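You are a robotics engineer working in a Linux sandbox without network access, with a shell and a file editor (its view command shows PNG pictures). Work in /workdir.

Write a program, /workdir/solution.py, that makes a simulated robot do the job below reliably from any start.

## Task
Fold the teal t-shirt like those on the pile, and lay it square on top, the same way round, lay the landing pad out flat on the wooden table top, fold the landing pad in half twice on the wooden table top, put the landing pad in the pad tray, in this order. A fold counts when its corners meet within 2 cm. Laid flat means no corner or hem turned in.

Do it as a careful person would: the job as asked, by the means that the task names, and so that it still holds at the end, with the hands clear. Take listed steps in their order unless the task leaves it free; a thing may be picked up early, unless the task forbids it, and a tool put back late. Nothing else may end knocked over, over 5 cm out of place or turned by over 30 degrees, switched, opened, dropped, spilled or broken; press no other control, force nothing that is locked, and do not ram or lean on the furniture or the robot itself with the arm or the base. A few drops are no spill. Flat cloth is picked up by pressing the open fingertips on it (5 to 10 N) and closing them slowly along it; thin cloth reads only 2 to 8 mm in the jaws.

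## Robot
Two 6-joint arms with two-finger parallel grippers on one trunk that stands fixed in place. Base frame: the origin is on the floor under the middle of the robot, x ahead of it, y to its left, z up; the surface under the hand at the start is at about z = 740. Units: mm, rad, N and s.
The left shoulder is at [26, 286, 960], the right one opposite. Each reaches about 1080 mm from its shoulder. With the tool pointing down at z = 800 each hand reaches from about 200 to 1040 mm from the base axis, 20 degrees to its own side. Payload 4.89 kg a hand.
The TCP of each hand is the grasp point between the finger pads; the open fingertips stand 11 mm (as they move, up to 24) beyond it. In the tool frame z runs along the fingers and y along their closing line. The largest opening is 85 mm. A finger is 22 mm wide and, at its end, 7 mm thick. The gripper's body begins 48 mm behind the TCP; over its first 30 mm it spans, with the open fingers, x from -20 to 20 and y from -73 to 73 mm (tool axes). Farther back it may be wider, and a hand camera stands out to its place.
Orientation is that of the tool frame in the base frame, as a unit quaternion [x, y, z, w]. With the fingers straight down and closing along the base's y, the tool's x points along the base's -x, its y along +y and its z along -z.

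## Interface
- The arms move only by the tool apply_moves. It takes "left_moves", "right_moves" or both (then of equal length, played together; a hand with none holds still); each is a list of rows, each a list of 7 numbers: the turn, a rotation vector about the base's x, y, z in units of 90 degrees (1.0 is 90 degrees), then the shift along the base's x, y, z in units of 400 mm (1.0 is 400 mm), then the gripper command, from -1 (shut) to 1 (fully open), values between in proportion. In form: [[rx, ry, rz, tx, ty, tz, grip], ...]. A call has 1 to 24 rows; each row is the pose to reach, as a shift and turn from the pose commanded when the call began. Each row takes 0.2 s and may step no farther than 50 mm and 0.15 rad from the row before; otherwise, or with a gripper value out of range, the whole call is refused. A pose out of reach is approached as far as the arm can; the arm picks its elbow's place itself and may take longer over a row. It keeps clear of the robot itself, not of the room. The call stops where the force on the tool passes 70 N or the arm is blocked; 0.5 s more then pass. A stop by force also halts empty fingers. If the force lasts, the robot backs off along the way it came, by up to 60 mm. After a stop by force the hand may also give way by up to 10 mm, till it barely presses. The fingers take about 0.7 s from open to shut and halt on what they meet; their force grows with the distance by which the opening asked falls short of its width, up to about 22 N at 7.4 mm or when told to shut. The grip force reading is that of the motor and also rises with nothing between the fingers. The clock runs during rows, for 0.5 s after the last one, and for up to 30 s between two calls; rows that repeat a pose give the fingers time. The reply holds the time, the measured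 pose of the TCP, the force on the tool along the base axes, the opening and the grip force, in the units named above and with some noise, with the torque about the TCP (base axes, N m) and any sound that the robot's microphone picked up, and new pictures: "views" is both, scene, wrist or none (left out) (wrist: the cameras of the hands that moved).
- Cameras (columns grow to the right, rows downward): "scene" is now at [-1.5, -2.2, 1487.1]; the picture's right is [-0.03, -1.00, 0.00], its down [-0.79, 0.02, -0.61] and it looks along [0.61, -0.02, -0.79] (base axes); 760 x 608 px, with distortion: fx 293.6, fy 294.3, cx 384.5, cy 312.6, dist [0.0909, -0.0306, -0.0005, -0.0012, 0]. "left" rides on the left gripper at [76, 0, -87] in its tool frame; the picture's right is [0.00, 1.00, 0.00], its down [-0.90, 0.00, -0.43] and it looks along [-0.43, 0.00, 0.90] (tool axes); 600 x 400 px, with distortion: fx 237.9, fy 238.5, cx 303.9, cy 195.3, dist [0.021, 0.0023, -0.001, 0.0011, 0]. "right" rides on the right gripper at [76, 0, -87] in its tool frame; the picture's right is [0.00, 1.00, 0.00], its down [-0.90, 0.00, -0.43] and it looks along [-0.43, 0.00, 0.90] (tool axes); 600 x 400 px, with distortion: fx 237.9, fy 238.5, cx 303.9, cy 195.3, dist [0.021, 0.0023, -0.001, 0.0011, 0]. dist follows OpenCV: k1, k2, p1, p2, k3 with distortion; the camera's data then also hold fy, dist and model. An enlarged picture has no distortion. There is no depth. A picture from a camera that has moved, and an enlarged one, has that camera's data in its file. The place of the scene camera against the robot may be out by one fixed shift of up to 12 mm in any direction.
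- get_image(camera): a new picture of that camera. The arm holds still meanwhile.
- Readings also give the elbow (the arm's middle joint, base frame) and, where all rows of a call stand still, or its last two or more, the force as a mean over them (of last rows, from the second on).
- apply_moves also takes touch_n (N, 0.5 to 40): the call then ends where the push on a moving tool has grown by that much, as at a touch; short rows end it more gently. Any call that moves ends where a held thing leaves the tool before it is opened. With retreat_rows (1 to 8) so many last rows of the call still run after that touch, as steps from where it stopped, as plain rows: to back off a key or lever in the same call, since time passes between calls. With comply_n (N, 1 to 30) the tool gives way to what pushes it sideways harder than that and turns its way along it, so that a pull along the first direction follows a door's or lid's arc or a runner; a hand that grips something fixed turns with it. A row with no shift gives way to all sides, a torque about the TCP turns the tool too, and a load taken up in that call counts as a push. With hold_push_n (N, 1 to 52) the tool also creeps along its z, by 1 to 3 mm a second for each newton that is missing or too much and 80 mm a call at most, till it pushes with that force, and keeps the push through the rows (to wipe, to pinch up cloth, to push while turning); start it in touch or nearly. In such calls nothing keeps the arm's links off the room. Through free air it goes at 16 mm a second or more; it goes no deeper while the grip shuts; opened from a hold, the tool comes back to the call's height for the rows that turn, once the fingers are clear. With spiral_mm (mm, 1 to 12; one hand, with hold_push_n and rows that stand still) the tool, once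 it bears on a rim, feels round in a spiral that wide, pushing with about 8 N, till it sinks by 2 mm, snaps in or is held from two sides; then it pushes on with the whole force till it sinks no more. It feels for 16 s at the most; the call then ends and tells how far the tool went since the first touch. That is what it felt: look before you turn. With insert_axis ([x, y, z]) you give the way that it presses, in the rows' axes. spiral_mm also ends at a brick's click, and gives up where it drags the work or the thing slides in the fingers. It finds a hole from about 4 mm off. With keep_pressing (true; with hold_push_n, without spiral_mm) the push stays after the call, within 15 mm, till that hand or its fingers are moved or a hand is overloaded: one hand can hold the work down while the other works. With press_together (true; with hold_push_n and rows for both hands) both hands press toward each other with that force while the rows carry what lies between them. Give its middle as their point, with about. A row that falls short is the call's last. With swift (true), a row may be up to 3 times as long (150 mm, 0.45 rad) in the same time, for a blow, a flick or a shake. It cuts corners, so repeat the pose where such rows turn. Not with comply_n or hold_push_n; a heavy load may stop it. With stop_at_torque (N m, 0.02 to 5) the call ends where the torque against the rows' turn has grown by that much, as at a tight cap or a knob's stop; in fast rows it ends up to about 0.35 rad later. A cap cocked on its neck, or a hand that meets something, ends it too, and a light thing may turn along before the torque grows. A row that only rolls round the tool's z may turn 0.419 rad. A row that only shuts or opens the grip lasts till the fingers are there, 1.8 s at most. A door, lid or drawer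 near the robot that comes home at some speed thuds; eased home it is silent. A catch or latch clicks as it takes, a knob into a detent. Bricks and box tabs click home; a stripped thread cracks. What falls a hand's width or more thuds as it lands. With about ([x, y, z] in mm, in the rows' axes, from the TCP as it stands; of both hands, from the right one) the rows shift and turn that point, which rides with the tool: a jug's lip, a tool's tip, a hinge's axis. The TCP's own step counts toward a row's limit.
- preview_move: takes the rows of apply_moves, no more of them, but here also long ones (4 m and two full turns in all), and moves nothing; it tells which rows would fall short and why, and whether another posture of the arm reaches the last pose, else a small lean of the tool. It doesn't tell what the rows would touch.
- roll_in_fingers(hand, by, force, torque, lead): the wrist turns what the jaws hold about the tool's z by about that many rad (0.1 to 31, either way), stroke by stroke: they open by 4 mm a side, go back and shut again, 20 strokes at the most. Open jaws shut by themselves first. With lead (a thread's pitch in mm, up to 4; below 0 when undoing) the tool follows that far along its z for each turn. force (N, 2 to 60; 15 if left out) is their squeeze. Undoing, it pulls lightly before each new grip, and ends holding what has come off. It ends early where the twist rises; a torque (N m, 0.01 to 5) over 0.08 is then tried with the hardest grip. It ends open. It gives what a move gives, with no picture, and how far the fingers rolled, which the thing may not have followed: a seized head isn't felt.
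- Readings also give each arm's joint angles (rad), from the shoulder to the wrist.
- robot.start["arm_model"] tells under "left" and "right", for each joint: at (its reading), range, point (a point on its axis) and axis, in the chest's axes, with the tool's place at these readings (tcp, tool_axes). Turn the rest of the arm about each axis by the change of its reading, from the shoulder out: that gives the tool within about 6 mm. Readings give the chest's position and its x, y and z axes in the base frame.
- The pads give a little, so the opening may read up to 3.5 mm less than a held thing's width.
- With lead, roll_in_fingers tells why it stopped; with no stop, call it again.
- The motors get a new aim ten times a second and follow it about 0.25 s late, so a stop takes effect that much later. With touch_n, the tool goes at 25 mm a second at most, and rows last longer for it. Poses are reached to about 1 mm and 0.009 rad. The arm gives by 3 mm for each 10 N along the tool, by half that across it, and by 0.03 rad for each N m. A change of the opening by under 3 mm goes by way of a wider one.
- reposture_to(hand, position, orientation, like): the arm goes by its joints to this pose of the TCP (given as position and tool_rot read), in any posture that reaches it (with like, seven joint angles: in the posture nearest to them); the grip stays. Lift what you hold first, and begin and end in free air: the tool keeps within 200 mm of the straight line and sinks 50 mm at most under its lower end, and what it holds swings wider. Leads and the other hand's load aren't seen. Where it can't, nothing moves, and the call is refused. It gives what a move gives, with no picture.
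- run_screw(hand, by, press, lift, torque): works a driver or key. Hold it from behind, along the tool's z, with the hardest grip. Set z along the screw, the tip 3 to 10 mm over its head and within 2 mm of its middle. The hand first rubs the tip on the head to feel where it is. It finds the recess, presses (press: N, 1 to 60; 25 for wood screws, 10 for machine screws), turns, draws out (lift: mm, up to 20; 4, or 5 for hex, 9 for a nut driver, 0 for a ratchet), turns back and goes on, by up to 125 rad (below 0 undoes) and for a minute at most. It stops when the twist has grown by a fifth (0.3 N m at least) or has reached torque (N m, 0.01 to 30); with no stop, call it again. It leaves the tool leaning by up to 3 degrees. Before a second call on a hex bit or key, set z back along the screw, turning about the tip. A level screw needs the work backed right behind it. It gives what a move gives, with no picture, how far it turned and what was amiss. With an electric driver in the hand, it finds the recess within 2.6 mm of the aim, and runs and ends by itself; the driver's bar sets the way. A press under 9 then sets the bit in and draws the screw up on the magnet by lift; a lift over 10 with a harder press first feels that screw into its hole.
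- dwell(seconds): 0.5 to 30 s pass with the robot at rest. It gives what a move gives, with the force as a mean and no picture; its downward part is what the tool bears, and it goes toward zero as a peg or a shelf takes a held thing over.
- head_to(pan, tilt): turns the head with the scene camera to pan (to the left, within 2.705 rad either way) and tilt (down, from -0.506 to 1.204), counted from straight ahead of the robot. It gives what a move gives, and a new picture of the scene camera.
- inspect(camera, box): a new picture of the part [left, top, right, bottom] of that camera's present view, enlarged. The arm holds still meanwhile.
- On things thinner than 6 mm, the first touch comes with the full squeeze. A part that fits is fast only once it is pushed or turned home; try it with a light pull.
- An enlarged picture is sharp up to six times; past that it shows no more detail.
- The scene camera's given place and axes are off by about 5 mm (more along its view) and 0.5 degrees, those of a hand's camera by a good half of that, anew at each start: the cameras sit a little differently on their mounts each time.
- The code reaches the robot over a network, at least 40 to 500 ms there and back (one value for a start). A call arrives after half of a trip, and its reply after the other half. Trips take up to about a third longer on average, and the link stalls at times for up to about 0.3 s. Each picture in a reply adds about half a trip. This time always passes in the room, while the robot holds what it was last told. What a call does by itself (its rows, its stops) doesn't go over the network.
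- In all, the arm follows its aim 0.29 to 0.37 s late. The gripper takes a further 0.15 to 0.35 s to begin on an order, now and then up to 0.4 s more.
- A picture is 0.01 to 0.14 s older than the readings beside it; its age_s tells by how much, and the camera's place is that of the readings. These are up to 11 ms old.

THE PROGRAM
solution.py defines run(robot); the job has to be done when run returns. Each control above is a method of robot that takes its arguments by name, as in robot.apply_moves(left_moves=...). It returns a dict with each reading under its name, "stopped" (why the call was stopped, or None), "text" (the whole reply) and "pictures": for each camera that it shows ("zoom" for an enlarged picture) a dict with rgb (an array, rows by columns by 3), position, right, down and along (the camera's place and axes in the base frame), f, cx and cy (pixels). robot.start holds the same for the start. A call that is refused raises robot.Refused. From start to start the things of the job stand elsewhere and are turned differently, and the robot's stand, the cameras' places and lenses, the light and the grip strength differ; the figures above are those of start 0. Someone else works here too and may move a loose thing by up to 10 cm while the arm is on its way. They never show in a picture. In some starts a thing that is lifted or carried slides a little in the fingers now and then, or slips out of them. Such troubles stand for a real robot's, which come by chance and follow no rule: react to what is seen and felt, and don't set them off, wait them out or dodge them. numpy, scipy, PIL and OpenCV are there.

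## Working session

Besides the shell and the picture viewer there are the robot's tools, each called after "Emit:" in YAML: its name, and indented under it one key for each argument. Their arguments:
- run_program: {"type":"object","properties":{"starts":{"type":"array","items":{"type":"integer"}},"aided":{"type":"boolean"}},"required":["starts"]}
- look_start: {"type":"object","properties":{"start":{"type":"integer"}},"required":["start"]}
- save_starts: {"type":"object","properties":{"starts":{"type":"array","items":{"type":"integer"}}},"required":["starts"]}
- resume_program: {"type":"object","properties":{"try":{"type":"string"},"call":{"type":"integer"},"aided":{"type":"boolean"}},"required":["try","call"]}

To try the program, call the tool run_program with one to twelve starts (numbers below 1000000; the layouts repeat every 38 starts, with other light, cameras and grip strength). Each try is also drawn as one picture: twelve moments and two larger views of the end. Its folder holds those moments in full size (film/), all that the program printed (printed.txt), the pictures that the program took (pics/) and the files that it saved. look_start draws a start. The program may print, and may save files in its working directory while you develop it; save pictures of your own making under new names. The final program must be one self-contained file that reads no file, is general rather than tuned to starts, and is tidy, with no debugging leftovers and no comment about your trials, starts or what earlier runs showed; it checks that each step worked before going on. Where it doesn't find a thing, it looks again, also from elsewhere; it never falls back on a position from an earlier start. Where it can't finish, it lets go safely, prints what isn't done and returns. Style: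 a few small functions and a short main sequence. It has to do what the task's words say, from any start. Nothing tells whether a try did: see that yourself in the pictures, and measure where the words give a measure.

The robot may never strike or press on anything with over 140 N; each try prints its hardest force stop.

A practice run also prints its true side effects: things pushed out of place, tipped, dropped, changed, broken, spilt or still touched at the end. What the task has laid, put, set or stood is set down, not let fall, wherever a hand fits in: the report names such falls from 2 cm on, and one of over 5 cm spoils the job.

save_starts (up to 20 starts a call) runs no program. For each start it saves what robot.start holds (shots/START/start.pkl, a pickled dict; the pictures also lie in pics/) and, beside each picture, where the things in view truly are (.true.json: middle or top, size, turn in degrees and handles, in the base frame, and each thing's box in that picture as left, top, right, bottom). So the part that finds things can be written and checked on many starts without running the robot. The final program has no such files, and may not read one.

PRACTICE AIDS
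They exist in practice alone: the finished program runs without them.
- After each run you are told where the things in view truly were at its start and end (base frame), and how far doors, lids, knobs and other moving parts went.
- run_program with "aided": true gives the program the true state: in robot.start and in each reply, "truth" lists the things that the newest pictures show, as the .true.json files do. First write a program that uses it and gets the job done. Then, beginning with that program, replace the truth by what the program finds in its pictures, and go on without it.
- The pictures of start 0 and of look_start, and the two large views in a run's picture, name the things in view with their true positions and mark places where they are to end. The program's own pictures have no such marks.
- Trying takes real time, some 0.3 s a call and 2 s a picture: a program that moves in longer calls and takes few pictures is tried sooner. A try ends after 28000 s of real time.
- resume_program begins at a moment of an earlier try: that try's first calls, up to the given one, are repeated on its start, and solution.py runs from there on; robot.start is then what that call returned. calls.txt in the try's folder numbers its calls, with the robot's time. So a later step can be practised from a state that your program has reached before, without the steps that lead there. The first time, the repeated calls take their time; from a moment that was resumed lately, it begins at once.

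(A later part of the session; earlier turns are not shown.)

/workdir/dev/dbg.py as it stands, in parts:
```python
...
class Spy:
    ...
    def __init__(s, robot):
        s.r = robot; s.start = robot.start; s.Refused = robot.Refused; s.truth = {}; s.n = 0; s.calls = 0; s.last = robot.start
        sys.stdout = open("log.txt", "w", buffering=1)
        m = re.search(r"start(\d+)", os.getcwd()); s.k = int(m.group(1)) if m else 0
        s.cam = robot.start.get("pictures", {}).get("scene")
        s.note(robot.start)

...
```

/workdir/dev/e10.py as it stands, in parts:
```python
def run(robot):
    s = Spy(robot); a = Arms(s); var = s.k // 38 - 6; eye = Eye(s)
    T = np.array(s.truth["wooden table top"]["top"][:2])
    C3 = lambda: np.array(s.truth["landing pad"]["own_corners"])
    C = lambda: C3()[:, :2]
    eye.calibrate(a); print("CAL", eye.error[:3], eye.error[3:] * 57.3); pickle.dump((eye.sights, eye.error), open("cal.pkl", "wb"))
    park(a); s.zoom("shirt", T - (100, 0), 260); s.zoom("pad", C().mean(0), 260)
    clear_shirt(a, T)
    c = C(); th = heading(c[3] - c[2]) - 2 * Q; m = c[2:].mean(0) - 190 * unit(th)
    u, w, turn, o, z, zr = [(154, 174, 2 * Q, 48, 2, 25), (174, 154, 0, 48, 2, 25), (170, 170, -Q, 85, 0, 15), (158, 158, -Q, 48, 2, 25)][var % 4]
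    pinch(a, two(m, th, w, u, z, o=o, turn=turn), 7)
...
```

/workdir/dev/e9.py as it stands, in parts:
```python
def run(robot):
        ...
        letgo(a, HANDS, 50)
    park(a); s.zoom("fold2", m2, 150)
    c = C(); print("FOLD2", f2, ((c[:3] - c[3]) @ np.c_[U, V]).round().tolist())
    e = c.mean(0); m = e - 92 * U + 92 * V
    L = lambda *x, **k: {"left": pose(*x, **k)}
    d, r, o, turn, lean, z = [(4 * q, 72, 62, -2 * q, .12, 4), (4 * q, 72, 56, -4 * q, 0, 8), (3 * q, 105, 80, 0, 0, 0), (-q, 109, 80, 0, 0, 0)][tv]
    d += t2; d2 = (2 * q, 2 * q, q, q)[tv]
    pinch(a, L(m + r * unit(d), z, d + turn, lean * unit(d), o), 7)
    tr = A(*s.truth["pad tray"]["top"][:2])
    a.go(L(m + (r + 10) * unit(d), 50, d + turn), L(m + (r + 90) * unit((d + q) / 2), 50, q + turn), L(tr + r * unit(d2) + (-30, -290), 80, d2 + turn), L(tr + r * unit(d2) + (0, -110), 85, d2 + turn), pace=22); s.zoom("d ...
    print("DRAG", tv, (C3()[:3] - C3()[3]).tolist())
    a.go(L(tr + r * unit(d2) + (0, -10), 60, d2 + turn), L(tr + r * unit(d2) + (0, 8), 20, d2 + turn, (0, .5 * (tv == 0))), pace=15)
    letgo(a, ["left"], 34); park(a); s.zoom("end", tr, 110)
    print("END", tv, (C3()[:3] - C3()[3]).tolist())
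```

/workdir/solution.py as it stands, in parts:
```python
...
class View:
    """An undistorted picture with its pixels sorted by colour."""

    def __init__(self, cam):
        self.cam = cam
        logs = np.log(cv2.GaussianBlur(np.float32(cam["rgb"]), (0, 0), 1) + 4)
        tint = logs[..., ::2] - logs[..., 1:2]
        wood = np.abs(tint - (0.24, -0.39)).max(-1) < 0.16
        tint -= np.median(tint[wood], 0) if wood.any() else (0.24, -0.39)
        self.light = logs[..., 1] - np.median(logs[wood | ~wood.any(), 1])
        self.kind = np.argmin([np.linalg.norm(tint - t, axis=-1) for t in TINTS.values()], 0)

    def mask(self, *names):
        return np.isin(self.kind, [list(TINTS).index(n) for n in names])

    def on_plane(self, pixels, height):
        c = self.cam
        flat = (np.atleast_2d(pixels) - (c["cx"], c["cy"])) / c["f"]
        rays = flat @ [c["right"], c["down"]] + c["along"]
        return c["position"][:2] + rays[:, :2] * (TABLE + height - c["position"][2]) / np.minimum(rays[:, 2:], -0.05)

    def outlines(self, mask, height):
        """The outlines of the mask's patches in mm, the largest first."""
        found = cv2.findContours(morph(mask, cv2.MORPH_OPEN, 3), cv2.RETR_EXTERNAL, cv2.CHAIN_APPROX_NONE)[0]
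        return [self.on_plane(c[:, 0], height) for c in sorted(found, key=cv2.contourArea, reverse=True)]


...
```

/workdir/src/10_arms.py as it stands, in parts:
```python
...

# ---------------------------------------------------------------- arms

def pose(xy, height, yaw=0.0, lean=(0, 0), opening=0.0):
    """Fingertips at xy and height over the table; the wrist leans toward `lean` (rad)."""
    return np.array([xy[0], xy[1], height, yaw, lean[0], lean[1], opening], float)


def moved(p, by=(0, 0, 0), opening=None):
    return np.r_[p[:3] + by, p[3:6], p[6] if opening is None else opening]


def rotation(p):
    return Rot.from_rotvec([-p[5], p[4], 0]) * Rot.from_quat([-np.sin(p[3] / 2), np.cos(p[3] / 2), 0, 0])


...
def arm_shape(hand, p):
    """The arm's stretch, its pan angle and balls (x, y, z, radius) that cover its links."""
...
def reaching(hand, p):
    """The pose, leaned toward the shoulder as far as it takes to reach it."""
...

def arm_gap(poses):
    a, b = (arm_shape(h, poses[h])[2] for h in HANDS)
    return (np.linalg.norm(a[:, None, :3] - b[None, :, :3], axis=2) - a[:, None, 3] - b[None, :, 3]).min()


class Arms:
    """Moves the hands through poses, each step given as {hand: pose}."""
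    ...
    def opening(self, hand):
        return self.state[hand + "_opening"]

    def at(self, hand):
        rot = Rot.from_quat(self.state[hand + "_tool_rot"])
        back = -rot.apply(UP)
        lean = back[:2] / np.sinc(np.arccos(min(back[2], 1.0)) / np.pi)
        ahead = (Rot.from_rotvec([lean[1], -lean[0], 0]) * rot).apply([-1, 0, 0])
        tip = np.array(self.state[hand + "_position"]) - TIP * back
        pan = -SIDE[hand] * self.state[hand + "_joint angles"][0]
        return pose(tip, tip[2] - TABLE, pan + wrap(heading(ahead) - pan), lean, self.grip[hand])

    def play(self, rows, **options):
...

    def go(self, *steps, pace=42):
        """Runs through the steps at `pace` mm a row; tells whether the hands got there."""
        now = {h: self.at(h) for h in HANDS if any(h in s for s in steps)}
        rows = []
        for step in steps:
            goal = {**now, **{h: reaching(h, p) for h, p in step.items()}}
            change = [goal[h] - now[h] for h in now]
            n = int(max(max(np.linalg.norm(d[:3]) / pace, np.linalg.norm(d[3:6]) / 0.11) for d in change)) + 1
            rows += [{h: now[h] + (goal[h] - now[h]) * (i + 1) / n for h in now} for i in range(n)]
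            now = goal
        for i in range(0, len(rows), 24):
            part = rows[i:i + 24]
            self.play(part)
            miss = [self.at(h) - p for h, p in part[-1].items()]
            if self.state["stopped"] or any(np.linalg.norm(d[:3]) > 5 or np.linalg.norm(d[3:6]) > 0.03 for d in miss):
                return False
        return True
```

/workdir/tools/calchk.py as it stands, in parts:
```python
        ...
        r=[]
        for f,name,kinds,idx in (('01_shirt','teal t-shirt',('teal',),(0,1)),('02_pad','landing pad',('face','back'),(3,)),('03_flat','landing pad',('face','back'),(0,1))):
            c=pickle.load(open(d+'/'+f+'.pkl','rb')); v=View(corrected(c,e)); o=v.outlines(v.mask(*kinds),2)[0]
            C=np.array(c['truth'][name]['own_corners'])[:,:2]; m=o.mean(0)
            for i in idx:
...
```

```bash
cd /workdir && mkdir -p old && cp -r src old/src_e10 && cat > src/00_head.py <<'EOF'
"""Folds the t-shirt onto the pile; lays the landing pad out, folds it twice and puts it in its tray.

Every fold is made alike: two hands pinch the cloth on the fold line, lift it till it hangs, and lay it down again.
"""
import itertools

import cv2
import numpy as np
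from scipy import ndimage
from scipy.optimize import least_squares
from scipy.spatial.transform import Rotation as Rot

HANDS = ("left", "right")
SIDE = {"left": 1, "right": -1}
UP = np.array([0.0, 0.0, 1.0])
QUARTER = np.pi / 2
TABLE = 740.0               # height of the table top
TIP = 24.0                  # shut fingertips beyond the TCP
REACH = 803.0               # usable stretch from shoulder to wrist
PAD_SIDE = 380.0
PILE_TOP = 42.0
TRAY_RIM = 35.0


class Failed(Exception):
    """A step did not work out."""


def require(condition, otherwise):
    if not condition:
        raise Failed(otherwise)


# ---------------------------------------------------------------- geometry

def unit(angle):
    return np.array([np.cos(angle), np.sin(angle)])


def heading(v):
    return float(np.arctan2(v[1], v[0]))


def wrap(angle, period=2 * np.pi):
    return (angle + period / 2) % period - period / 2


def area(outline):
    return cv2.contourArea(np.float32(outline))


def hull(outline):
    return cv2.convexHull(np.float32(outline))[:, 0]


def depth(outline, point):
    """How far the point lies inside the outline."""
    return cv2.pointPolygonTest(np.float32(outline), (float(point[0]), float(point[1])), True)


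def evenly(outline, step=3.0):
    ring = np.vstack([outline, outline[:1]])
    way = np.r_[0, np.cumsum(np.linalg.norm(np.diff(ring, axis=0), axis=1))]
    return np.stack([np.interp(np.arange(0, way[-1] + 1e-6, step), way, axis) for axis in ring.T], 1)


class Frame:
    """A rectangle on the table: u runs along its angle, v to the left of that."""

    def __init__(self, centre, angle, size=(0, 0)):
        self.centre, self.angle, self.size = np.array(centre, float), angle, np.array(size, float)
        self.axes = np.array([unit(angle), unit(angle + QUARTER)])

    @classmethod
    def fitted(cls, outline, near):
        """The rectangle that follows an outline's sides, with u the direction closest to `near`."""
        chords = (outline - np.roll(outline, 12, 0)) @ [1, 1j]
        axes = cls((0, 0), near + wrap(np.angle((chords ** 4).sum()) / 4 - near, QUARTER))
        low, high = np.percentile(axes.local(outline), [5, 95], axis=0)
        return cls(axes.at(*(low + high) / 2), axes.angle, high - low)

    def at(self, u, v=0.0):
        return self.centre + (u, v) @ self.axes

    def local(self, points):
        return (points - self.centre) @ self.axes.T

    def turned(self, quarters):
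        return Frame(self.centre, self.angle + quarters * QUARTER, np.roll(self.size, quarters))

    def lengthwise(self):
        """The same rectangle with u along its long side, away from the robot."""
        return self.turned(-1 if self.angle > 0 else 1) if self.size[1] > 1.4 * self.size[0] else self

    def edges(self, outline, u):
        """The v of the outline's left and right edge at u."""
        local = self.local(outline)
        off = np.abs(local[:, 0] - u)
        across = local[off < off.min() + 5, 1]
        return np.array([across.max(), across.min()])

    def rim(self):
        return evenly(self.centre + np.array([(1, 1), (-1, 1), (-1, -1), (1, -1)]) * self.size / 2 @ self.axes, 24)


EOF
python3 - <<'EOF'
s=open('/workdir/src/10_arms.py').read()
s=s[s.index('# ---------------------------------------------------------------- arms'):]
s=s.replace('''def arm_gap(poses):
    a, b = (arm_shape(h, poses[h])[2] for h in HANDS)
    return (np.linalg.norm(a[:, None, :3] - b[None, :, :3], axis=2) - a[:, None, 3] - b[None, :, 3]).min()
''','''def feasible(step):
    """Whether the two arms can take these poses, clear of each other."""
    balls = []
    for hand, wanted in step.items():
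        if not 180 < arm_shape(hand, wanted)[0] < REACH + 70:
            return False
        _, pan, links = arm_shape(hand, reaching(hand, wanted))
        if abs(wanted[3] - pan) > 3:
            return False
        balls.append(links)
    a, b = balls
    return (np.linalg.norm(a[:, None, :3] - b[None, :, :3], axis=2) - a[:, None, 3] - b[None, :, 3]).min() > 10
''')
s=s[:s.index('    def go(')]+'''    def go(self, *steps, pace=42):
        """Runs through the steps at `pace` mm a row, and goes on if cloth slips from a hand."""
        now = {h: self.at(h) for h in HANDS if any(h in s for s in steps)}
        rows = []
        for step in steps:
            goal = {**now, **{h: reaching(h, p) for h, p in step.items()}}
            change = [goal[h] - now[h] for h in now]
            n = int(max(max(np.linalg.norm(d[:3]) / pace, np.linalg.norm(d[3:6]) / 0.11) for d in change)) + 1
            rows += [{h: now[h] + (goal[h] - now[h]) * (i + 1) / n for h in now} for i in range(n)]
            now = goal
        while rows:
            self.play(rows[:24])
            misses = [max(np.linalg.norm((self.at(h) - p)[:6] * np.repeat([1, 150], 3)) for h, p in row.items())
                      for row in rows[:24]]
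            if "left the tool" in (self.state["stopped"] or ""):
                return self.go(*rows[np.argmin(misses):], pace=pace + 1)
            require(not self.state["stopped"] and misses[-1] < 8, "an arm was held up")
            rows = rows[24:]

    def park(self, aside=0):
        """Takes the hands out of the head camera's view."""
        risen = {h: moved(self.at(h), max(150 - self.at(h)[2], 0) * UP) for h in HANDS}
        parked = {"left": pose((560 - aside, 580 + aside), 300), "right": pose((560 - aside, -680 - aside), 300)}
        if any(np.linalg.norm(risen[h][:3] - parked[h][:3]) > 10 for h in HANDS):
            self.go(risen, parked)

    def holding(self, hands):
        return all(self.opening(h) > 0.8 for h in hands)

    def tension(self):
        """The pull of what is stretched between the hands."""
        pull = np.subtract(self.state["right_wrist_force"], self.state["left_wrist_force"])
        return pull[:2] @ unit(heading(self.at("left") - self.at("right"))) / 2

    def let_go(self, hands, opening):
        opened = {h: moved(self.at(h), opening=opening) for h in hands}
        self.go(opened)
        self.go({h: moved(p, -rotation(p).apply(40 * UP)) for h, p in opened.items()}, pace=15)

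    def put_down(self):
        """Lowers whatever the hands hold till they touch, and lets go."""
        hands = [h for h in HANDS if self.grip[h] == 0 and self.holding([h])]
        if hands:
            self.go({h: moved(self.at(h), min(110 - self.at(h)[2], 0) * UP) for h in hands})
            now = {h: self.at(h) for h in hands}
            self.play([{h: moved(p, (15 - p[2]) * i / 20 * UP) for h, p in now.items()} for i in range(1, 21)], touch_n=4)
            self.let_go(hands, 50)


'''
open('/workdir/src/10_arms.py','w').write(s)
EOF
cat > src/20_eye.py <<'EOF'
# ---------------------------------------------------------------- pictures

# log(red / green) and log(blue / green), counted from those of the wood
TINTS = {"wood": (0, 0), "face": (0.43, -0.49), "back": (0.43, -0.17), "grey": (-0.22, 0.35),
         "teal": (-0.8, 0.42), "blue": (-0.69, 0.9), "joint": (-0.58, 0.57)}
COLOURS = {"table": ["wood"], "t-shirt": ["teal"], "pile": ["teal"], "pad": ["face", "back"], "tray": ["blue"]}


def project(cam, points):
    seen = (np.asarray(points, float) - cam["position"]) @ np.c_[cam["right"], cam["down"], cam["along"]]
    flat = seen[..., :2] / np.maximum(seen[..., 2:], 1)
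    k1, k2 = cam.get("dist", (0, 0))[:2]
    r2 = np.minimum((flat ** 2).sum(-1, keepdims=True), 2)
    return flat * (1 + k1 * r2 + k2 * r2 ** 2) * cam["f"] + (cam["cx"], cam["cy"])


def raised(xy, height):
    xy = np.atleast_2d(xy)
    return np.c_[xy, np.full(len(xy), TABLE + height)]


def corrected(cam, error):
    turn = Rot.from_rotvec(error[3:])
    return {**cam, "position": cam["position"] + error[:3], **{k: turn.apply(cam[k]) for k in ("right", "down", "along")}}


def morph(mask, how, size):
    return cv2.morphologyEx(np.uint8(mask), how, cv2.getStructuringElement(cv2.MORPH_ELLIPSE, (size | 1, size | 1)))


class View:
    """An undistorted picture with its pixels sorted by colour."""

    def __init__(self, cam):
        self.cam = cam
        self.logs = np.log(cv2.GaussianBlur(np.float32(cam["rgb"]), (0, 0), 1) + 4)
        tint = self.logs[..., ::2] - self.logs[..., 1:2]
        wood = np.abs(tint - (0.24, -0.39)).max(-1) < 0.16
        tint -= np.median(tint[wood], 0) if wood.any() else (0.24, -0.39)
        self.light = self.logs[..., 1] - np.median(self.logs[wood | ~wood.any(), 1])
        self.kind = np.argmin([np.linalg.norm(tint - t, axis=-1) for t in TINTS.values()], 0)

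    def mask(self, *tints):
        return np.isin(self.kind, [list(TINTS).index(t) for t in tints])

    def share(self, tints, places, height=0):
        """The part of these places on the table that shows one of the tints."""
        pixels = project(self.cam, raised(places, height))
        return ndimage.map_coordinates(np.float32(self.mask(*tints)), pixels.T[::-1], order=0).mean()

    def on_plane(self, pixels, height):
        c = self.cam
        flat = (np.atleast_2d(pixels) - (c["cx"], c["cy"])) / c["f"]
        rays = flat @ [c["right"], c["down"]] + c["along"]
        return c["position"][:2] + rays[:, :2] * (TABLE + height - c["position"][2]) / np.minimum(rays[:, 2:], -0.05)

    def outlines(self, tints, height):
        """The outlines in mm of the sizeable patches of these tints with their white print, the largest first."""
        mask = morph(self.mask(*tints), cv2.MORPH_OPEN, 3)
        white = self.mask("grey") & (self.light > 0) & morph(mask, cv2.MORPH_DILATE, int(self.cam["f"] / 22))
        if "face" in tints:
            mask = morph(mask | morph(white, cv2.MORPH_OPEN, 3), cv2.MORPH_CLOSE, 7)
        found = sorted(cv2.findContours(mask, cv2.RETR_EXTERNAL, cv2.CHAIN_APPROX_NONE)[0], key=cv2.contourArea)
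        outlines = [self.on_plane(c[:, 0], height) for c in found[::-1]]
        return [evenly(o) for o in outlines if area(o) > 12000 and np.linalg.norm(o.mean(0)) < 1400]


class Eye:
    """Finds things on the table in enlarged pictures."""

    def __init__(self, robot, arms):
        self.robot, self.arms, self.error, self.pan = robot, arms, np.zeros(6), None

    def turn(self, pan):
        if pan != self.pan:
            self.pan, self.scene = pan, self.robot.head_to(pan=pan - 0.1, tilt=0.92)["pictures"]["scene"]

    def look(self, places=None, height=0, camera="scene"):
        cam = self.scene if camera == "scene" else self.robot.start["pictures"][camera]
        size = np.array(cam["rgb"].shape[1::-1])
        box = np.r_[0, 0, size]
        if places is not None:
            pixels = project(cam, raised(places, height))
            low = np.clip(pixels.min(0) - 25, 0, size - 60)
            box = np.r_[low, np.clip(pixels.max(0) + 25, low + 60, size)]
        zoom = self.robot.inspect(camera=camera, box=box.astype(int).tolist())["pictures"]["zoom"]
        return View(corrected(zoom, self.error * (camera == "scene")))

    def find(self, thing, height, near=None, rank=0):
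        """The outline of a thing: the patch nearest to a place, or else that of this rank in size."""
        for aside, pan in ((0, 0), (200, 0), (200, 0.45), (200, -0.45)):
            self.arms.park(aside)
            self.turn(pan)
            patches = self.look().outlines(COLOURS[thing], height)[rank:]
            if not patches:
                continue
            rough = patches[0] if near is None else max(patches, key=lambda o: depth(o, near))
            self.view = self.look(rough, height)
            patches = [o for o in self.view.outlines(COLOURS[thing], height) if depth(hull(o), rough.mean(0)) > 0]
            if patches:
                return patches[0]
        raise Failed(f"the {thing} is nowhere to be seen")

    def confirm(self, outline, height=0):
        """Makes sure that no bare table shows where a thing was seen."""
        inward = outline.mean(0) - outline
        inside = outline + 10 * inward / np.linalg.norm(inward, axis=1, keepdims=True)
        inside = [p for p in inside if depth(outline, p) > 5]
        require(self.look(outline, height).share(["wood"], inside, height) < 0.07, "something has been moved")

    def fingertip(self, p):
        """The camera, the end of the dark fingers at pose p, and the pixel where it shows."""
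        view = self.look(Frame(p[:2], 0, (120, 120)).rim(), p[2])
        end = p[:3] + TABLE * UP + rotation(p).apply([11, 0, -7])
        at, back = project(view.cam, [end, end - rotation(p).apply(UP)])
        steps = np.array([at - back, (at - back)[::-1] * (-1, 1)])
        light = view.logs.max(-1)
        pixels = np.stack(np.indices(light.shape)[::-1], -1)
        ahead, aside = np.moveaxis((pixels - at) @ np.linalg.inv(steps), -1, 0)
        near = (np.abs(aside) < 45) & (np.abs(ahead + 10) < 45)
        dark = (light < np.percentile(light[near], 3) + 0.4) & ~view.mask("teal", "blue")
        dark = near & (morph(dark, cv2.MORPH_OPEN, 7) > 0)
        if not dark.any():
            return None
        last = np.percentile(ahead[dark], 99.5)
        middle = np.percentile(aside[dark & (ahead > last - 10)], [3, 97]).mean()
        return view.cam, end, at + (last, middle) @ steps

    def calibrate(self):
        """Finds how the head camera sits on its mount, from where it sees the fingertips."""
        self.turn(0)
        sights = []
        for spots in (((720, 200), (720, -400)), ((470, 130), (520, -330)), ((480, -80), (740, -240))):
            self.arms.go({h: pose(xy, 90, heading(xy), 0.45 * unit(heading(xy))) for h, xy in zip(HANDS, spots)})
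            sights += filter(None, (self.fingertip(self.arms.at(h)) for h in HANDS))
        scale = np.repeat([8, 0.008], 3)

        def misfit(e):
            return np.concatenate([e] + [(project(corrected(c, e * scale), p) - seen) * 1000 / c["f"] for c, p, seen in sights])
        rough = least_squares(misfit, np.zeros(6), loss="soft_l1").x
        self.error += least_squares(misfit, rough, loss="cauchy", f_scale=2).x * scale


EOF
cat > src/30_cloth.py <<'EOF'
# ---------------------------------------------------------------- handling cloth

# Ways to lay hanging cloth down: (u, height, lean along u) of the hands, in the frame that the cloth is to fill
SIDES_UNDER = [(100, 350, 0), (-85, 175, 0), (82, 14, 0.6)]
HEM_UNDER = [(130, 240, 0), (125, 205, 0), (-95, 25, -0.6)]
SPREAD = [(-210, 410, 0), (-200, 350, 0), (134, 45, 0), (174, 22, 0)]
DOUBLED = [(-110, 215, 0), (-105, 180, 0), (80, 11, 0.6)]


def abreast(frame, half, u, height, lean=0.0, turn=QUARTER, opening=0.0):
    """Both hands side by side in a frame; their jaws close along u, or with turn 0 along v."""
    splay = 0.2 if half < 110 else 0.0
    return {h: pose(frame.at(u, SIDE[h] * half), height, frame.angle - SIDE[h] * turn,
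                    (lean, SIDE[h] * splay) @ frame.axes, opening) for h in HANDS}


def between(left, right):
    """The frame and the half distance of two hands at these places."""
    return Frame((left + right) / 2, wrap(heading(left - right) - QUARTER)), np.linalg.norm(left - right) / 2


class Bench:
    """The robot at its table."""

    def __init__(self, robot):
        self.arms = Arms(robot)
        self.eye = Eye(robot, self.arms)
        self.seen = {}

    def find(self, thing, height, near=None, rank=0):
        self.seen[thing] = self.eye.find(thing, height, near, rank)
        return self.seen[thing]

    def room(self, thing, wish, steps):
        """The frame nearest to the wish that is free for a thing and lets the arms run steps(frame)."""
        table = hull(self.seen["table"])
        others = [hull(o) for name, o in self.seen.items() if name not in (thing, "table")]
        shifts = itertools.product(range(-300, 301, 30), range(-510, 511, 30), range(-300, 301, 75))
        for x, y, turn in sorted(shifts, key=np.linalg.norm):
            frame = Frame(wish.centre + (x, y), wish.angle + turn / 500, wish.size)
            if (all(depth(table, p) > 25 and all(depth(o, p) < -35 for o in others) for p in frame.rim())
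                    and all(map(feasible, steps(frame)))):
                return frame
        raise Failed(f"there is no room for the {thing}")

    def pinch(self, thing, grips, inward=(0, 0)):
        """Presses the open fingers on the cloth and shuts them, the hands giving way by `inward`."""
        arms = self.arms
        arms.go(*({h: moved(p, z * UP) for h, p in grips.items()} for z in (130, 65)))
        self.eye.confirm(self.seen[thing])
        arms.go({h: moved(p, -13 * (p[6] / 85) ** 2.3 * UP) for h, p in grips.items()}, pace=25)
        now = {h: arms.at(h) for h in grips}
        arms.play([{h: moved(p, SIDE[h] * part * np.r_[inward, 0], p[6] * (1 - part)) for h, p in now.items()}
                   for part in ((0, 0, 0.33, 0.67, 1, 1, 1) if any(inward) else (0, 0, 1, 1))], hold_push_n=7.5)
        arms.play([{h: moved(arms.at(h), 1.5 * UP) for h in grips}] * 3)
        require(arms.holding(grips), f"a pinch missed the {thing}")

    def take(self, thing, left, right, height=2, turn=QUARTER, opening=48, slack=15):
        """Pinches cloth at two places, raises it a little and draws it taut."""
        frame, half = between(left, right)
        inward = 0 if turn else 20
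        self.pinch(thing, abreast(frame, half, 0, height, 0, turn, opening), -inward * frame.axes[1])
        half -= inward
        for half in np.arange(half, half + slack + 1, 3 if slack < 20 else 6):
            self.arms.go(*[abreast(frame, half, 0, 60, 0, turn)] * 4)
            require(self.arms.holding(HANDS), f"the {thing} slipped out")
            if self.arms.tension() > 2:
                break

    def lay(self, thing, wish, way, turn=QUARTER, opening=24):
        """Lifts what both hands hold till it hangs, and lays it down near the wish."""
        here, half = between(*(self.arms.at(h)[:2] for h in HANDS))
        half -= max(self.arms.tension() - 4, 0) / 1.5

        def steps(frame):
            return [abreast(frame, half, *point, turn) for point in way]
        frame = self.room(thing, wish, lambda f: steps(f) + [abreast(f.lengthwise(), f.size.min() / 2 - 20, 0, 0)])
        first, *rest = steps(frame)
        halfway = Frame((3 * here.centre + frame.at(way[0][0])) / 4, (3 * here.angle + frame.angle) / 4)
        self.arms.go(abreast(halfway, half, 0, way[0][1], 0, turn), first, pace=32)
        self.arms.go(*rest, pace=22)
        self.arms.let_go(HANDS, opening)
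        return frame

    def halve(self, thing, frame, wish, way, insets=(17, 17), u=0, **grip):
        """Folds the cloth that fills the frame across its middle."""
        left, right = frame.edges(self.seen[thing], u) - np.multiply(insets, (1, -1))
        self.take(thing, frame.at(u, left), frame.at(u, right), **grip)
        return self.lay(thing, wish, way)

    def tow(self, thing, hand, pack, goal, onto, inset, turn, heights):
        """Draws folded cloth by its leading edge from the frame `pack` up into the frame `goal`."""
        grip, clear, rest = heights
        lead = pack.size[0] / 2 - inset

        def at(frame, ahead, height, opening=0):
            return {hand: pose(frame.at(lead + ahead), height, frame.angle + turn, opening=opening)}
        self.pinch(thing, at(pack, 0, grip, 56))
        run_up = np.clip(-goal.local(pack.centre)[0] - 60, 120, 260)
        self.arms.go(at(pack, 10, grip + 45), pace=20)
        require(self.arms.holding([hand]), f"the {thing} slipped out")
        self.arms.go(at(pack, 40, grip + 50), at(goal, -run_up, clear), pace=20)
        self.eye.confirm(self.seen[onto], 20)
        self.arms.go(at(goal, -110, clear), at(goal, -12, rest + 32), at(goal, 8, rest), pace=16)
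        self.arms.let_go([hand], 40)


EOF
cat > src/40_job.py <<'EOF'
# ---------------------------------------------------------------- the t-shirt

def survey(bench):
    bench.eye.calibrate()
    bench.find("table", 0)
    bench.find("tray", TRAY_RIM / 2)
    bench.find("pad", 2)
    bench.find("pile", PILE_TOP / 2, rank=1)
    return from_above(bench, PILE_TOP - 8)


def from_above(bench, height):
    """The frame of what tops the pile, as the right hand's camera sees it."""
    middle = bench.seen["pile"].mean(0)
    bench.arms.go({"right": pose(middle + (25, 0), 290, 0, (0.1, 0), 85)})
    patches = bench.eye.look(camera="right").outlines(COLOURS["pile"], height)
    require(patches, "the pile is nowhere to be seen")
    return Frame.fitted(max(patches, key=lambda o: depth(o, middle)), 0)


def fold_sides(bench, pile):
    """Lifts the shirt by its left fold line and lays it down with both sides underneath."""
    outline = bench.find("t-shirt", 3)
    shirt = Frame.fitted(outline, pile.angle)
    hem = -shirt.size[0] / 2
    line = shirt.edges(outline, hem + 100).mean() + pile.size[1] / 2
    shoulder, hem = shirt.turned(-1).edges(outline, -line)
    bench.take("t-shirt", shirt.at(hem + 16, line), shirt.at(shoulder - 18, line), height=4)
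    wish = Frame(shirt.at(30, -40), 0.87, (pile.size[1], shoulder - hem))
    laid = bench.lay("t-shirt", wish, SIDES_UNDER)
    strip = Frame.fitted(bench.find("t-shirt", 10, laid.centre), laid.angle - QUARTER)
    require(abs(strip.size[1] - pile.size[1]) < 45 and strip.size[0] > 1.7 * pile.size[0], "the shirt's sides are not folded")
    return strip


def fold_across(bench, strip, pile):
    """Lifts the strip by its middle and lays it beside the pile, the hem under the neck."""
    strip = Frame.fitted(bench.find("t-shirt", 10, strip.centre), strip.angle)
    wish = Frame(pile.at(0, 340), pile.angle, pile.size)
    laid = bench.halve("t-shirt", strip, wish, HEM_UNDER, (20, 20), height=8)
    pack = Frame.fitted(bench.find("t-shirt", 16, laid.centre), laid.angle)
    require(np.abs(pack.size - pile.size).max() < 45, "the shirt is not folded across")
    return pack


def stack(bench, pack, pile):
    bench.find("pile", PILE_TOP / 2, pile.centre)
    pack = Frame.fitted(bench.find("t-shirt", 16, pack.centre), pack.angle)
    pile = from_above(bench, PILE_TOP - 8)
    bench.tow("t-shirt", "right", pack.turned(-1), pile.turned(-1), "pile", 38, QUARTER, (14, PILE_TOP + 58, PILE_TOP + 20))
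    bench.arms.park()
    top = from_above(bench, PILE_TOP + 16)
    require(np.linalg.norm(top.centre - pile.centre) < 30 and (top.size < pile.size + 45).all(), "the shirt is not square on the pile")
    del bench.seen["t-shirt"]


# ---------------------------------------------------------------- the landing pad

def corners(outline):
    """The outline's pointed corners: their tips, their inward directions and how far they are from square."""
    before, after = (np.roll(outline, k, 0) - outline for k in (10, -10))
    sense = np.sign(cv2.contourArea(np.float32(outline), True))
    angles = np.angle((before @ [1, 1j]) / (after @ [1, 1j])) * sense % (2 * np.pi)
    tips = np.flatnonzero((angles == ndimage.minimum_filter1d(angles, 21, mode="wrap")) & (angles < 2.4))
    return [(outline[i], unit(heading(before[i] + after[i])), abs(angles[i] - QUARTER)) for i in tips]


def edge_grips(outline, face_up):
    """Places to pinch at two corners that most likely end one edge, so that the pad comes to lie face up."""
    choices = []
    for (left, into_left, odd_left), (right, into_right, odd_right) in itertools.permutations(corners(outline), 2):
        frame, half = between(left, right)
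        grips = left + 22 * into_left - 20 * frame.axes[1], right + 22 * into_right + 20 * frame.axes[1]
        line, apart = between(*grips)
        if half > 70 and abs(frame.angle) < 1.7 and feasible(abreast(line, apart - 20, 0, 0, turn=0)):
            behind = -frame.local(outline.mean(0))[0] * (1 if face_up else -1)
            choices.append((min(half, PAD_SIDE / 2) + max(behind, -0.6 * behind) - 40 * (odd_left + odd_right), grips))
    require(choices, "the pad shows no corners to take it by")
    return max(choices, key=lambda choice: choice[0])[1]


def lay_flat(bench):
    """Lifts the pad by two corners and lays it down again."""
    outline = bench.find("pad", 2)
    face_up = bench.eye.view.mask("face").sum() > bench.eye.view.mask("back").sum()
    grips = edge_grips(outline, face_up)
    bench.take("pad", *grips, turn=0, slack=0.7 * PAD_SIDE - between(*grips)[1])
    laid = bench.lay("pad", Frame((560, -30), 0, (PAD_SIDE + 20, PAD_SIDE + 20)), SPREAD, turn=0, opening=60)
    outline = bench.find("pad", 2)
    flat = Frame.fitted(outline, laid.angle)
    tips = Frame(flat.centre, flat.angle, (PAD_SIDE, PAD_SIDE)).rim()
    require(min(depth(outline, p) for p in tips) > -22 and area(outline) > 0.94 * PAD_SIDE ** 2, "the pad does not lie flat")
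    return flat


def fold_once(bench, flat):
    laid = bench.halve("pad", flat, Frame((540, -30), -0.7, (PAD_SIDE / 2, PAD_SIDE)), DOUBLED, u=-3)
    half = Frame.fitted(bench.find("pad", 5), laid.angle)
    require(np.abs(half.size - laid.size).max() < 20, "the corners of the first fold do not meet")
    return half


def way_in(bench, start):
    """The tray's frame, with u the direction in which to enter it from a place."""
    outline = bench.find("tray", TRAY_RIM / 2)
    return Frame.fitted(outline, heading(outline.mean(0) - start))


def fold_again(bench, half):
    tray = way_in(bench, half.centre)
    wish = Frame(tray.at(-420), np.clip(tray.angle, 0.3, 1.1), (PAD_SIDE / 2, PAD_SIDE / 2))
    insets = (17, 9) if half.angle > 0 else (9, 17)
    laid = bench.halve("pad", half.lengthwise(), wish, DOUBLED, insets, height=4, opening=56)
    pack = Frame.fitted(bench.find("pad", 10), laid.angle)
    require(np.abs(pack.size - laid.size).max() < 30, "the corners of the second fold do not meet")
    return pack


def fold_pad(bench):
    flat = attempt(5, lay_flat, bench)
    return fold_again(bench, fold_once(bench, flat))


def put_in_tray(bench, pack):
    tray = way_in(bench, pack.centre)
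    pack = Frame.fitted(bench.find("pad", 10), pack.angle)
    bench.tow("pad", "left", pack, tray, "tray", 18, -np.pi, (8, TRAY_RIM + 48, 20))
    outline = bench.find("pad", 14)
    require((np.abs(tray.local(outline)) < tray.size / 2 - 15).all(), "the pad is not inside the tray")


# ---------------------------------------------------------------- the job

def attempt(tries, step, bench, *known):
    """Repeats a step till it works; after a failure the hands first set down what they hold."""
    for left in reversed(range(tries)):
        try:
            return step(bench, *known)
        except (Failed, bench.arms.robot.Refused) as why:
            print(f"{step.__name__}: {why}")
            bench.arms.put_down()
            require(left, why)


def run(robot):
    bench = Bench(robot)
    to_do = ["fold the t-shirt", "lay it on the pile", "lay out and fold the landing pad", "put it in the tray"]
    try:
        pile = attempt(2, survey, bench)
        strip = attempt(3, fold_sides, bench, pile)
        shirt = attempt(3, fold_across, bench, strip, pile)
        to_do.pop(0)
        attempt(3, stack, bench, shirt, pile)
        to_do.pop(0)
        pad = attempt(4, fold_pad, bench)
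        to_do.pop(0)
        attempt(3, put_in_tray, bench, pad)
        print("The job is done.")
    except (Failed, robot.Refused) as why:
        print(f"Gave up, as {why}. Not done: {', '.join(to_do)}.")
EOF
cat > tools/lib.py <<'EOF'
import glob,pickle,json,sys,time
for _f in sorted(glob.glob('/workdir/src/*.py')): exec(open(_f).read())
np.set_printoptions(suppress=True,precision=1,linewidth=200)
def loadcam(png):
    c=json.load(open(png[:-4]+'.json')); c={k:(np.array(v) if isinstance(v,list) else v) for k,v in c.items()}
    c['rgb']=cv2.imread(png)[:,:,::-1]; return c
EOF
cat > tools/plan.py <<'EOF'
exec(open('/workdir/tools/lib.py').read())
L=pickle.load(open('/workdir/my/layouts.pkl','rb'))
class FA:
    def __init__(s): s.p={}; s.bad=0
    def at(s,h): return s.p[h]
    def tension(s): return 3
    def go(s,*steps,pace=0):
        for st in steps:
            if len(st)==2 and s.p:
                for t in (.25,.5,.75,1):
                    if not feasible({h:s.p[h]+(st[h]-s.p[h])*t for h in HANDS}): s.bad+=1
            s.p=dict(st)
    def let_go(s,*a): pass
class B(Bench):
    def __init__(s): s.arms=FA(); s.seen={}
    def take(s,thing,left,right,turn=QUARTER,**k):
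        s.arms.p=abreast(*between(left,right),0,0,0,turn); s.arms.bad=0 if feasible(s.arms.p) else 100
for k,th in L.items():
    t0=time.time(); b=B(); T=np.array(th['wooden table top']['top'][:2]); t=th['pad tray']
    tray=Frame(t.get('top',t.get('centre'))[:2],np.radians(t['yaw']),(290,290)); pile=Frame(T+(-160,-405),0,(229,189))
    C=np.array(th['landing pad']['own_corners'])[:,:2]
    b.seen={'table':Frame(T,0,(730,1580)).rim(),'tray':tray.rim(),'pile':Frame(pile.centre,0,(250,215)).rim(),'pad':evenly(C)}
    out=[]
    def rep(f): out.append('%s %.2f%s'%((f.centre-T).astype(int),f.angle,' BAD%d'%b.arms.bad if b.arms.bad else '')); return f
    try:
        b.take('t-shirt',T+(-314,95),T+(84,95)); f=rep(b.lay('t-shirt',Frame(T+(-80,-40),.87,(189,432)),SIDES_UNDER))
        b.seen['t-shirt']=evenly(f.rim()); rep(b.halve('t-shirt',f.turned(-1),Frame(pile.at(0,340),0,pile.size),HEM_UNDER,(20,20))); del b.seen['t-shirt']
        g=edge_grips(b.seen['pad'],True); fr,h=between(*g); b.take('pad',fr.at(0,138),fr.at(0,-138),turn=0)
        f=rep(b.lay('pad',Frame((560,-30),0,(400,400)),SPREAD,turn=0)); f.size[:]=380; b.seen['pad']=evenly(f.rim())
        f=rep(b.halve('pad',f,Frame((540,-30),float(sys.argv[1]),(190,380)),DOUBLED)); b.seen['pad']=evenly(f.rim())
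        tr=Frame.fitted(evenly(tray.rim()),heading(tray.centre-f.centre))
        f=rep(b.halve('pad',f.lengthwise(),Frame(tr.at(-420),np.clip(tr.angle,.3,1.1),(190,190)),DOUBLED,(9,17)))
        out.append('tray %.2f %s'%(tr.angle,tr.local(f.centre).astype(int)))
    except Failed as e: out.append(str(e))
    print(k,T.astype(int),' | '.join(out),'%.1fs'%(time.time()-t0))
EOF
python3 tools/plan.py -0.7
```

```text
0 [ 705 -300] [-80 -40] 0.87 BAD101 | [-100  -35] 0.00 | [-115  210] 0.00 | [-135  270] -0.70 | [-210  571] 0.30 | tray 0.15 [-420    0] 0.5s
1 [ 555 -250] [-80 -40] 0.87 | [  20 -125] 0.15 | [  5 220] 0.00 | [-15 220] -0.70 | [ 86 195] 1.10 | tray 1.59 [-419   29] 2.0s
2 [ 605 -150] [-80 -40] 0.87 | [-40  -5] 0.00 | [-45  30] -0.15 | [-95 120] -0.70 | [-204  316] 0.30 | tray 0.29 [-420    0] 1.0s
3 [ 705 -150] [-80 -40] 0.87 | [-130  -35] 0.00 | [-115    0] 0.00 | [-135   90] -0.70 | [  49 -106] 1.10 | tray 1.59 [-508  121] 1.2s
4 [ 705 -300] [-80 -40] 0.87 BAD101 | [-100  -35] 0.00 | [-115   60] 0.00 | [-135  240] -0.70 | [-188  290] 0.45 | tray 0.45 [-420    0] 0.5s
5 [ 655 -250] [-80 -40] 0.87 | [-70 -65] 0.15 | [-95 130] 0.00 | [-145  160] -0.70 | [ 35 109] 1.10 | tray 1.46 [-420    0] 0.8s
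6 [ 655 -100] [-80 -40] 0.87 | [-130   -5] 0.00 | [-95  70] 0.00 | [-115   70] -0.70 | [-196  383] 0.43 | tray 0.43 [-405  -39] 0.4s
7 [ 655 -200] [-80 -40] 0.87 | [-70  -5] 0.00 | [-95 170] 0.00 | [-115  170] -0.70 | [24 88] 1.10 | tray 1.67 [-494  158] 1.9s
8 [ 605 -250] [-80 -40] 0.87 | [-10 -65] 0.15 | [-45 220] 0.00 | [-65 220] -0.70 | [ -4 225] 1.10 | tray 1.25 [-420    0] 1.3s
9 [ 655 -200] [-80 -40] 0.87 | [-70  -5] 0.00 | [-95 170] 0.00 | [-115  170] -0.70 | [  9 129] 1.10 | tray 1.46 [-462  116] 1.5s
10 [ 705 -100] [-80 -40] 0.87 | [-130  -65] 0.00 | [-115   40] 0.00 | [-135   70] -0.70 | [ -7 -52] 1.10 | tray 1.55 [-483  148] 1.4s
11 [ 705 -250] [-80 -40] 0.87 | [-100  -65] 0.00 | [-115  190] 0.00 | [-135  220] -0.70 | [-56 188] 1.10 | tray 1.22 [-440   56] 0.5s
12 [ 755 -200] [-80 -40] 0.87 | [-160  -35] 0.00 | [-135  170] 0.00 | [-125  200] -0.70 | [-78 105] 1.10 | tray 1.48 [-555  168] 2.7s
13 [ 755 -150] [-80 -40] 0.87 | [-160  -65] 0.00 | [-135  120] 0.00 | [-125  150] -0.70 | [-74  43] 1.10 | tray 1.29 [-511   98] 1.2s
14 [ 655 -100] [-80 -40] 0.87 | [-130   -5] 0.00 | [-95  70] 0.00 | [-115   70] -0.70 | [-74 141] 1.10 | tray 1.48 [-460  116] 1.1s
15 [ 605 -200] [-80 -40] 0.87 | [-10 -35] 0.00 | [-135   80] 0.00 | [-95 170] -0.70 | [-169  208] 0.68 | tray 0.68 [-420    0] 1.1s
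16 [ 705 -200] [-80 -40] 0.87 | [-100  -65] 0.00 | [-115  170] 0.00 | [-135  170] -0.70 | [-214  508] 0.30 | tray 0.22 [-390   -6] 0.4s
17 [ 705 -250] [-80 -40] 0.87 | [-100  -65] 0.00 | [-115  220] 0.00 | [-135  220] -0.70 | [-20 129] 1.10 | tray 1.65 [-492  216] 2.2s
18 [ 655 -200] [-80 -40] 0.87 | [-70  -5] 0.00 | [-95  80] -0.15 | [-145  140] -0.70 | [ 82 -16] 1.10 | tray 1.39 [-454   24] 0.7s
19 [ 655 -200] [-80 -40] 0.87 | [-70  -5] 0.00 | [-95 170] 0.00 | [-115  170] -0.70 | [ -9 156] 1.10 | tray 1.27 [-457   19] 0.7s
20 [ 755 -150] [-80 -40] 0.87 | [-160  -65] 0.00 | [-135   30] 0.00 | [-155  120] -0.55 | [-206  305] 0.31 | tray 0.31 [-420    0] 0.3s
21 [ 605 -150] [-80 -40] 0.87 | [-40  -5] 0.00 | [-45 120] 0.00 | [-65 120] -0.70 | [  1 154] 1.10 | tray 1.31 [-456   21] 0.9s
22 [ 755 -250] [-80 -40] 0.87 | [-130  -65] 0.00 | [-135  190] 0.00 | [-125  250] -0.70 | [-198  366] 0.59 | tray 0.59 [-419    0] 0.4s
23 [ 605 -250] [-80 -40] 0.87 | [-10 -65] 0.15 | [-45 220] 0.00 | [-65 220] -0.70 | [ 70 159] 1.10 | tray 1.71 [-467   97] 1.7s
24 [ 655 -200] [-80 -40] 0.87 | [-70  -5] 0.00 | [-95 170] 0.00 | [-115  170] -0.70 | [42 69] 1.10 | tray 1.55 [-573  176] 2.5s
25 [ 655 -150] [-80 -40] 0.87 | [-70 -35] 0.00 | [-125   90] 0.00 | [-115  120] -0.70 | [-128  160] 0.92 | tray 0.92 [-420    0] 0.6s
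26 [ 755 -150] [-80 -40] 0.87 | [-160  -65] 0.00 | [-135  120] 0.00 | [-125  150] -0.70 | [-44  -6] 1.10 | tray 1.46 [-532  199] 2.4s
27 [ 655 -150] [-80 -40] 0.87 | [-70 -35] 0.00 | [-95 120] 0.00 | [-115  120] -0.70 | [-79 179] 1.10 | tray 1.62 [-475   92] 1.0s
28 [ 705 -200] [-80 -40] 0.87 | [-100  -65] 0.00 | [-115   80] 0.00 | [-135  140] -0.70 | [-39  72] 1.10 | tray 1.22 [-420    0] 0.4s
29 [ 605 -200] [-80 -40] 0.87 | [-10 -35] 0.00 | [-45 110] 0.00 | [-95 140] -0.70 | [40 90] 1.10 | tray 1.41 [-420    0] 1.1s
30 [ 655 -300] [-80 -40] 0.87 BAD100 | [-70 -65] 0.15 | [-125   90] 0.00 | [-145  240] -0.70 | [-174  259] 0.54 | tray 0.54 [-420    0] 0.8s
31 [ 655 -200] [-80 -40] 0.87 | [-70  -5] 0.00 | [-95 170] 0.00 | [-115  170] -0.70 | [-110  252] 0.82 | tray 0.82 [-419    0] 0.7s
32 [ 755 -150] [-80 -40] 0.87 | [-160  -65] 0.00 | [-135  120] 0.00 | [-125  150] -0.70 | [-83  67] 1.10 | tray 1.60 [-504  182] 2.3s
33 [ 705 -100] [-80 -40] 0.87 | [-130  -65] 0.00 | [-115   70] 0.00 | [-135   70] -0.70 | [-193  387] 0.30 | tray 0.28 [-436  -57] 0.3s
34 [ 705 -150] [-80 -40] 0.87 | [-130  -35] 0.00 | [-115  120] 0.00 | [-135  120] -0.70 | [-20  46] 1.10 | tray 1.64 [-499  155] 1.5s
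35 [ 705 -150] [-80 -40] 0.87 | [-130  -35] 0.00 | [-115  120] 0.00 | [-135  120] -0.70 | [ 7 -9] 1.10 | tray 1.65 [-526  159] 1.6s
36 [ 755 -250] [-80 -40] 0.87 | [-130  -65] 0.00 | [-135  160] 0.00 | [-155  220] -0.55 | [-50 107] 1.10 | tray 1.45 [-464  115] 1.0s
37 [ 755 -300] [-80 -40] 0.87 BAD103 | [-130  -35] 0.00 BAD5 | [-135  120] 0.00 | [-155  210] -0.55 | [-209  490] 0.30 | tray 0.08 [-390   -2] 0.4s
```

```bash
cd /workdir && cat > /tmp/a.py <<'EOF'
exec(open('/workdir/tools/lib.py').read())
def gap(P):
    a,b=(arm_shape(h,reaching(h,P[h]))[2] for h in HANDS); d=(np.linalg.norm(a[:, None, :3] - b[None, :, :3], axis=2) - a[:, None, 3] - b[None, :, 3]); return round(d.min()),np.unravel_index(d.argmin(),d.shape)
for T in ((705,-300),(655,-300),(755,-300),(555,-300),(555,-250),(755,-100),(555,-100)):
    T=np.array(T); fr,h=between(T+(-314,95),T+(84,95))
    for lean,spl in ((0,0),(0,.15),(.15,0),(-.15,0)):
        P=abreast(fr,h,0,0,lean)
        for k in HANDS: P[k][4:6]+=SIDE[k]*spl*fr.axes[1]
        print(T,lean,spl,[round(arm_shape(k,P[k])[0]) for k in HANDS],[round(P[k][3]-arm_shape(k,P[k])[1],2) for k in HANDS],gap(P)[0],end=' | ')
    print()
EOF
python3 /tmp/a.py | sed 's/np.float64//g'
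```

```text
[ 705 -300] 0 0 [596, 650] [(0.89), (3.03)] 79 | [ 705 -300] 0 0.15 [578, 690] [(0.94), (3.04)] 39 | [ 705 -300] 0.15 0 [560, 662] [(0.86), (2.98)] 89 | [ 705 -300] -0.15 0 [634, 639] [(0.93), (3.09)] 74 | 
[ 655 -300] 0 0 [574, 601] [(0.95), (3.02)] 73 | [ 655 -300] 0 0.15 [558, 642] [(1.0), (3.03)] 38 | [ 655 -300] 0.15 0 [537, 614] [(0.92), (2.97)] 88 | [ 655 -300] -0.15 0 [612, 590] [(0.98), (3.08)] 66 | 
[ 755 -300] 0 0 [621, 698] [(0.84), (3.04)] 71 | [ 755 -300] 0 0.15 [601, 739] [(0.88), (3.04)] 26 | [ 755 -300] 0.15 0 [587, 710] [(0.8), (2.99)] 72 | [ 755 -300] -0.15 0 [657, 688] [(0.87), (3.09)] 71 | 
[ 555 -300] 0 0 [539, 505] [(1.08), (3.0)] 41 | [ 555 -300] 0 0.15 [528, 545] [(1.14), (3.01)] 7 | [ 555 -300] 0.15 0 [500, 520] [(1.05), (2.94)] 66 | [ 555 -300] -0.15 0 [579, 492] [(1.11), (3.07)] 23 | 
[ 555 -250] 0 0 [490, 525] [(1.04), (2.92)] 67 | [ 555 -250] 0 0.15 [478, 564] [(1.1), (2.94)] 40 | [ 555 -250] 0.15 0 [451, 543] [(1.01), (2.86)] 94 | [ 555 -250] -0.15 0 [531, 508] [(1.07), (2.99)] 45 | 
[ 755 -100] 0 0 [457, 774] [(0.6), (2.8)] 71 | [ 755 -100] 0 0.15 [430, 811] [(0.65), (2.82)] 43 | [ 755 -100] 0.15 0 [427, 794] [(0.54), (2.76)] 81 | [ 755 -100] -0.15 0 [489, 755] [(0.66), (2.85)] 65 | 
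[ 555 -100] 0 0 [345, 601] [(0.87), (2.71)] 153 | [ 555 -100] 0 0.15 [330, 636] [(0.95), (2.73)] 140 | [ 555 -100] 0.15 0 [306, 626] [(0.81), (2.66)] 176 | [ 555 -100] -0.15 0 [385, 578] [(0.93), (2.76)] 127 | 
```

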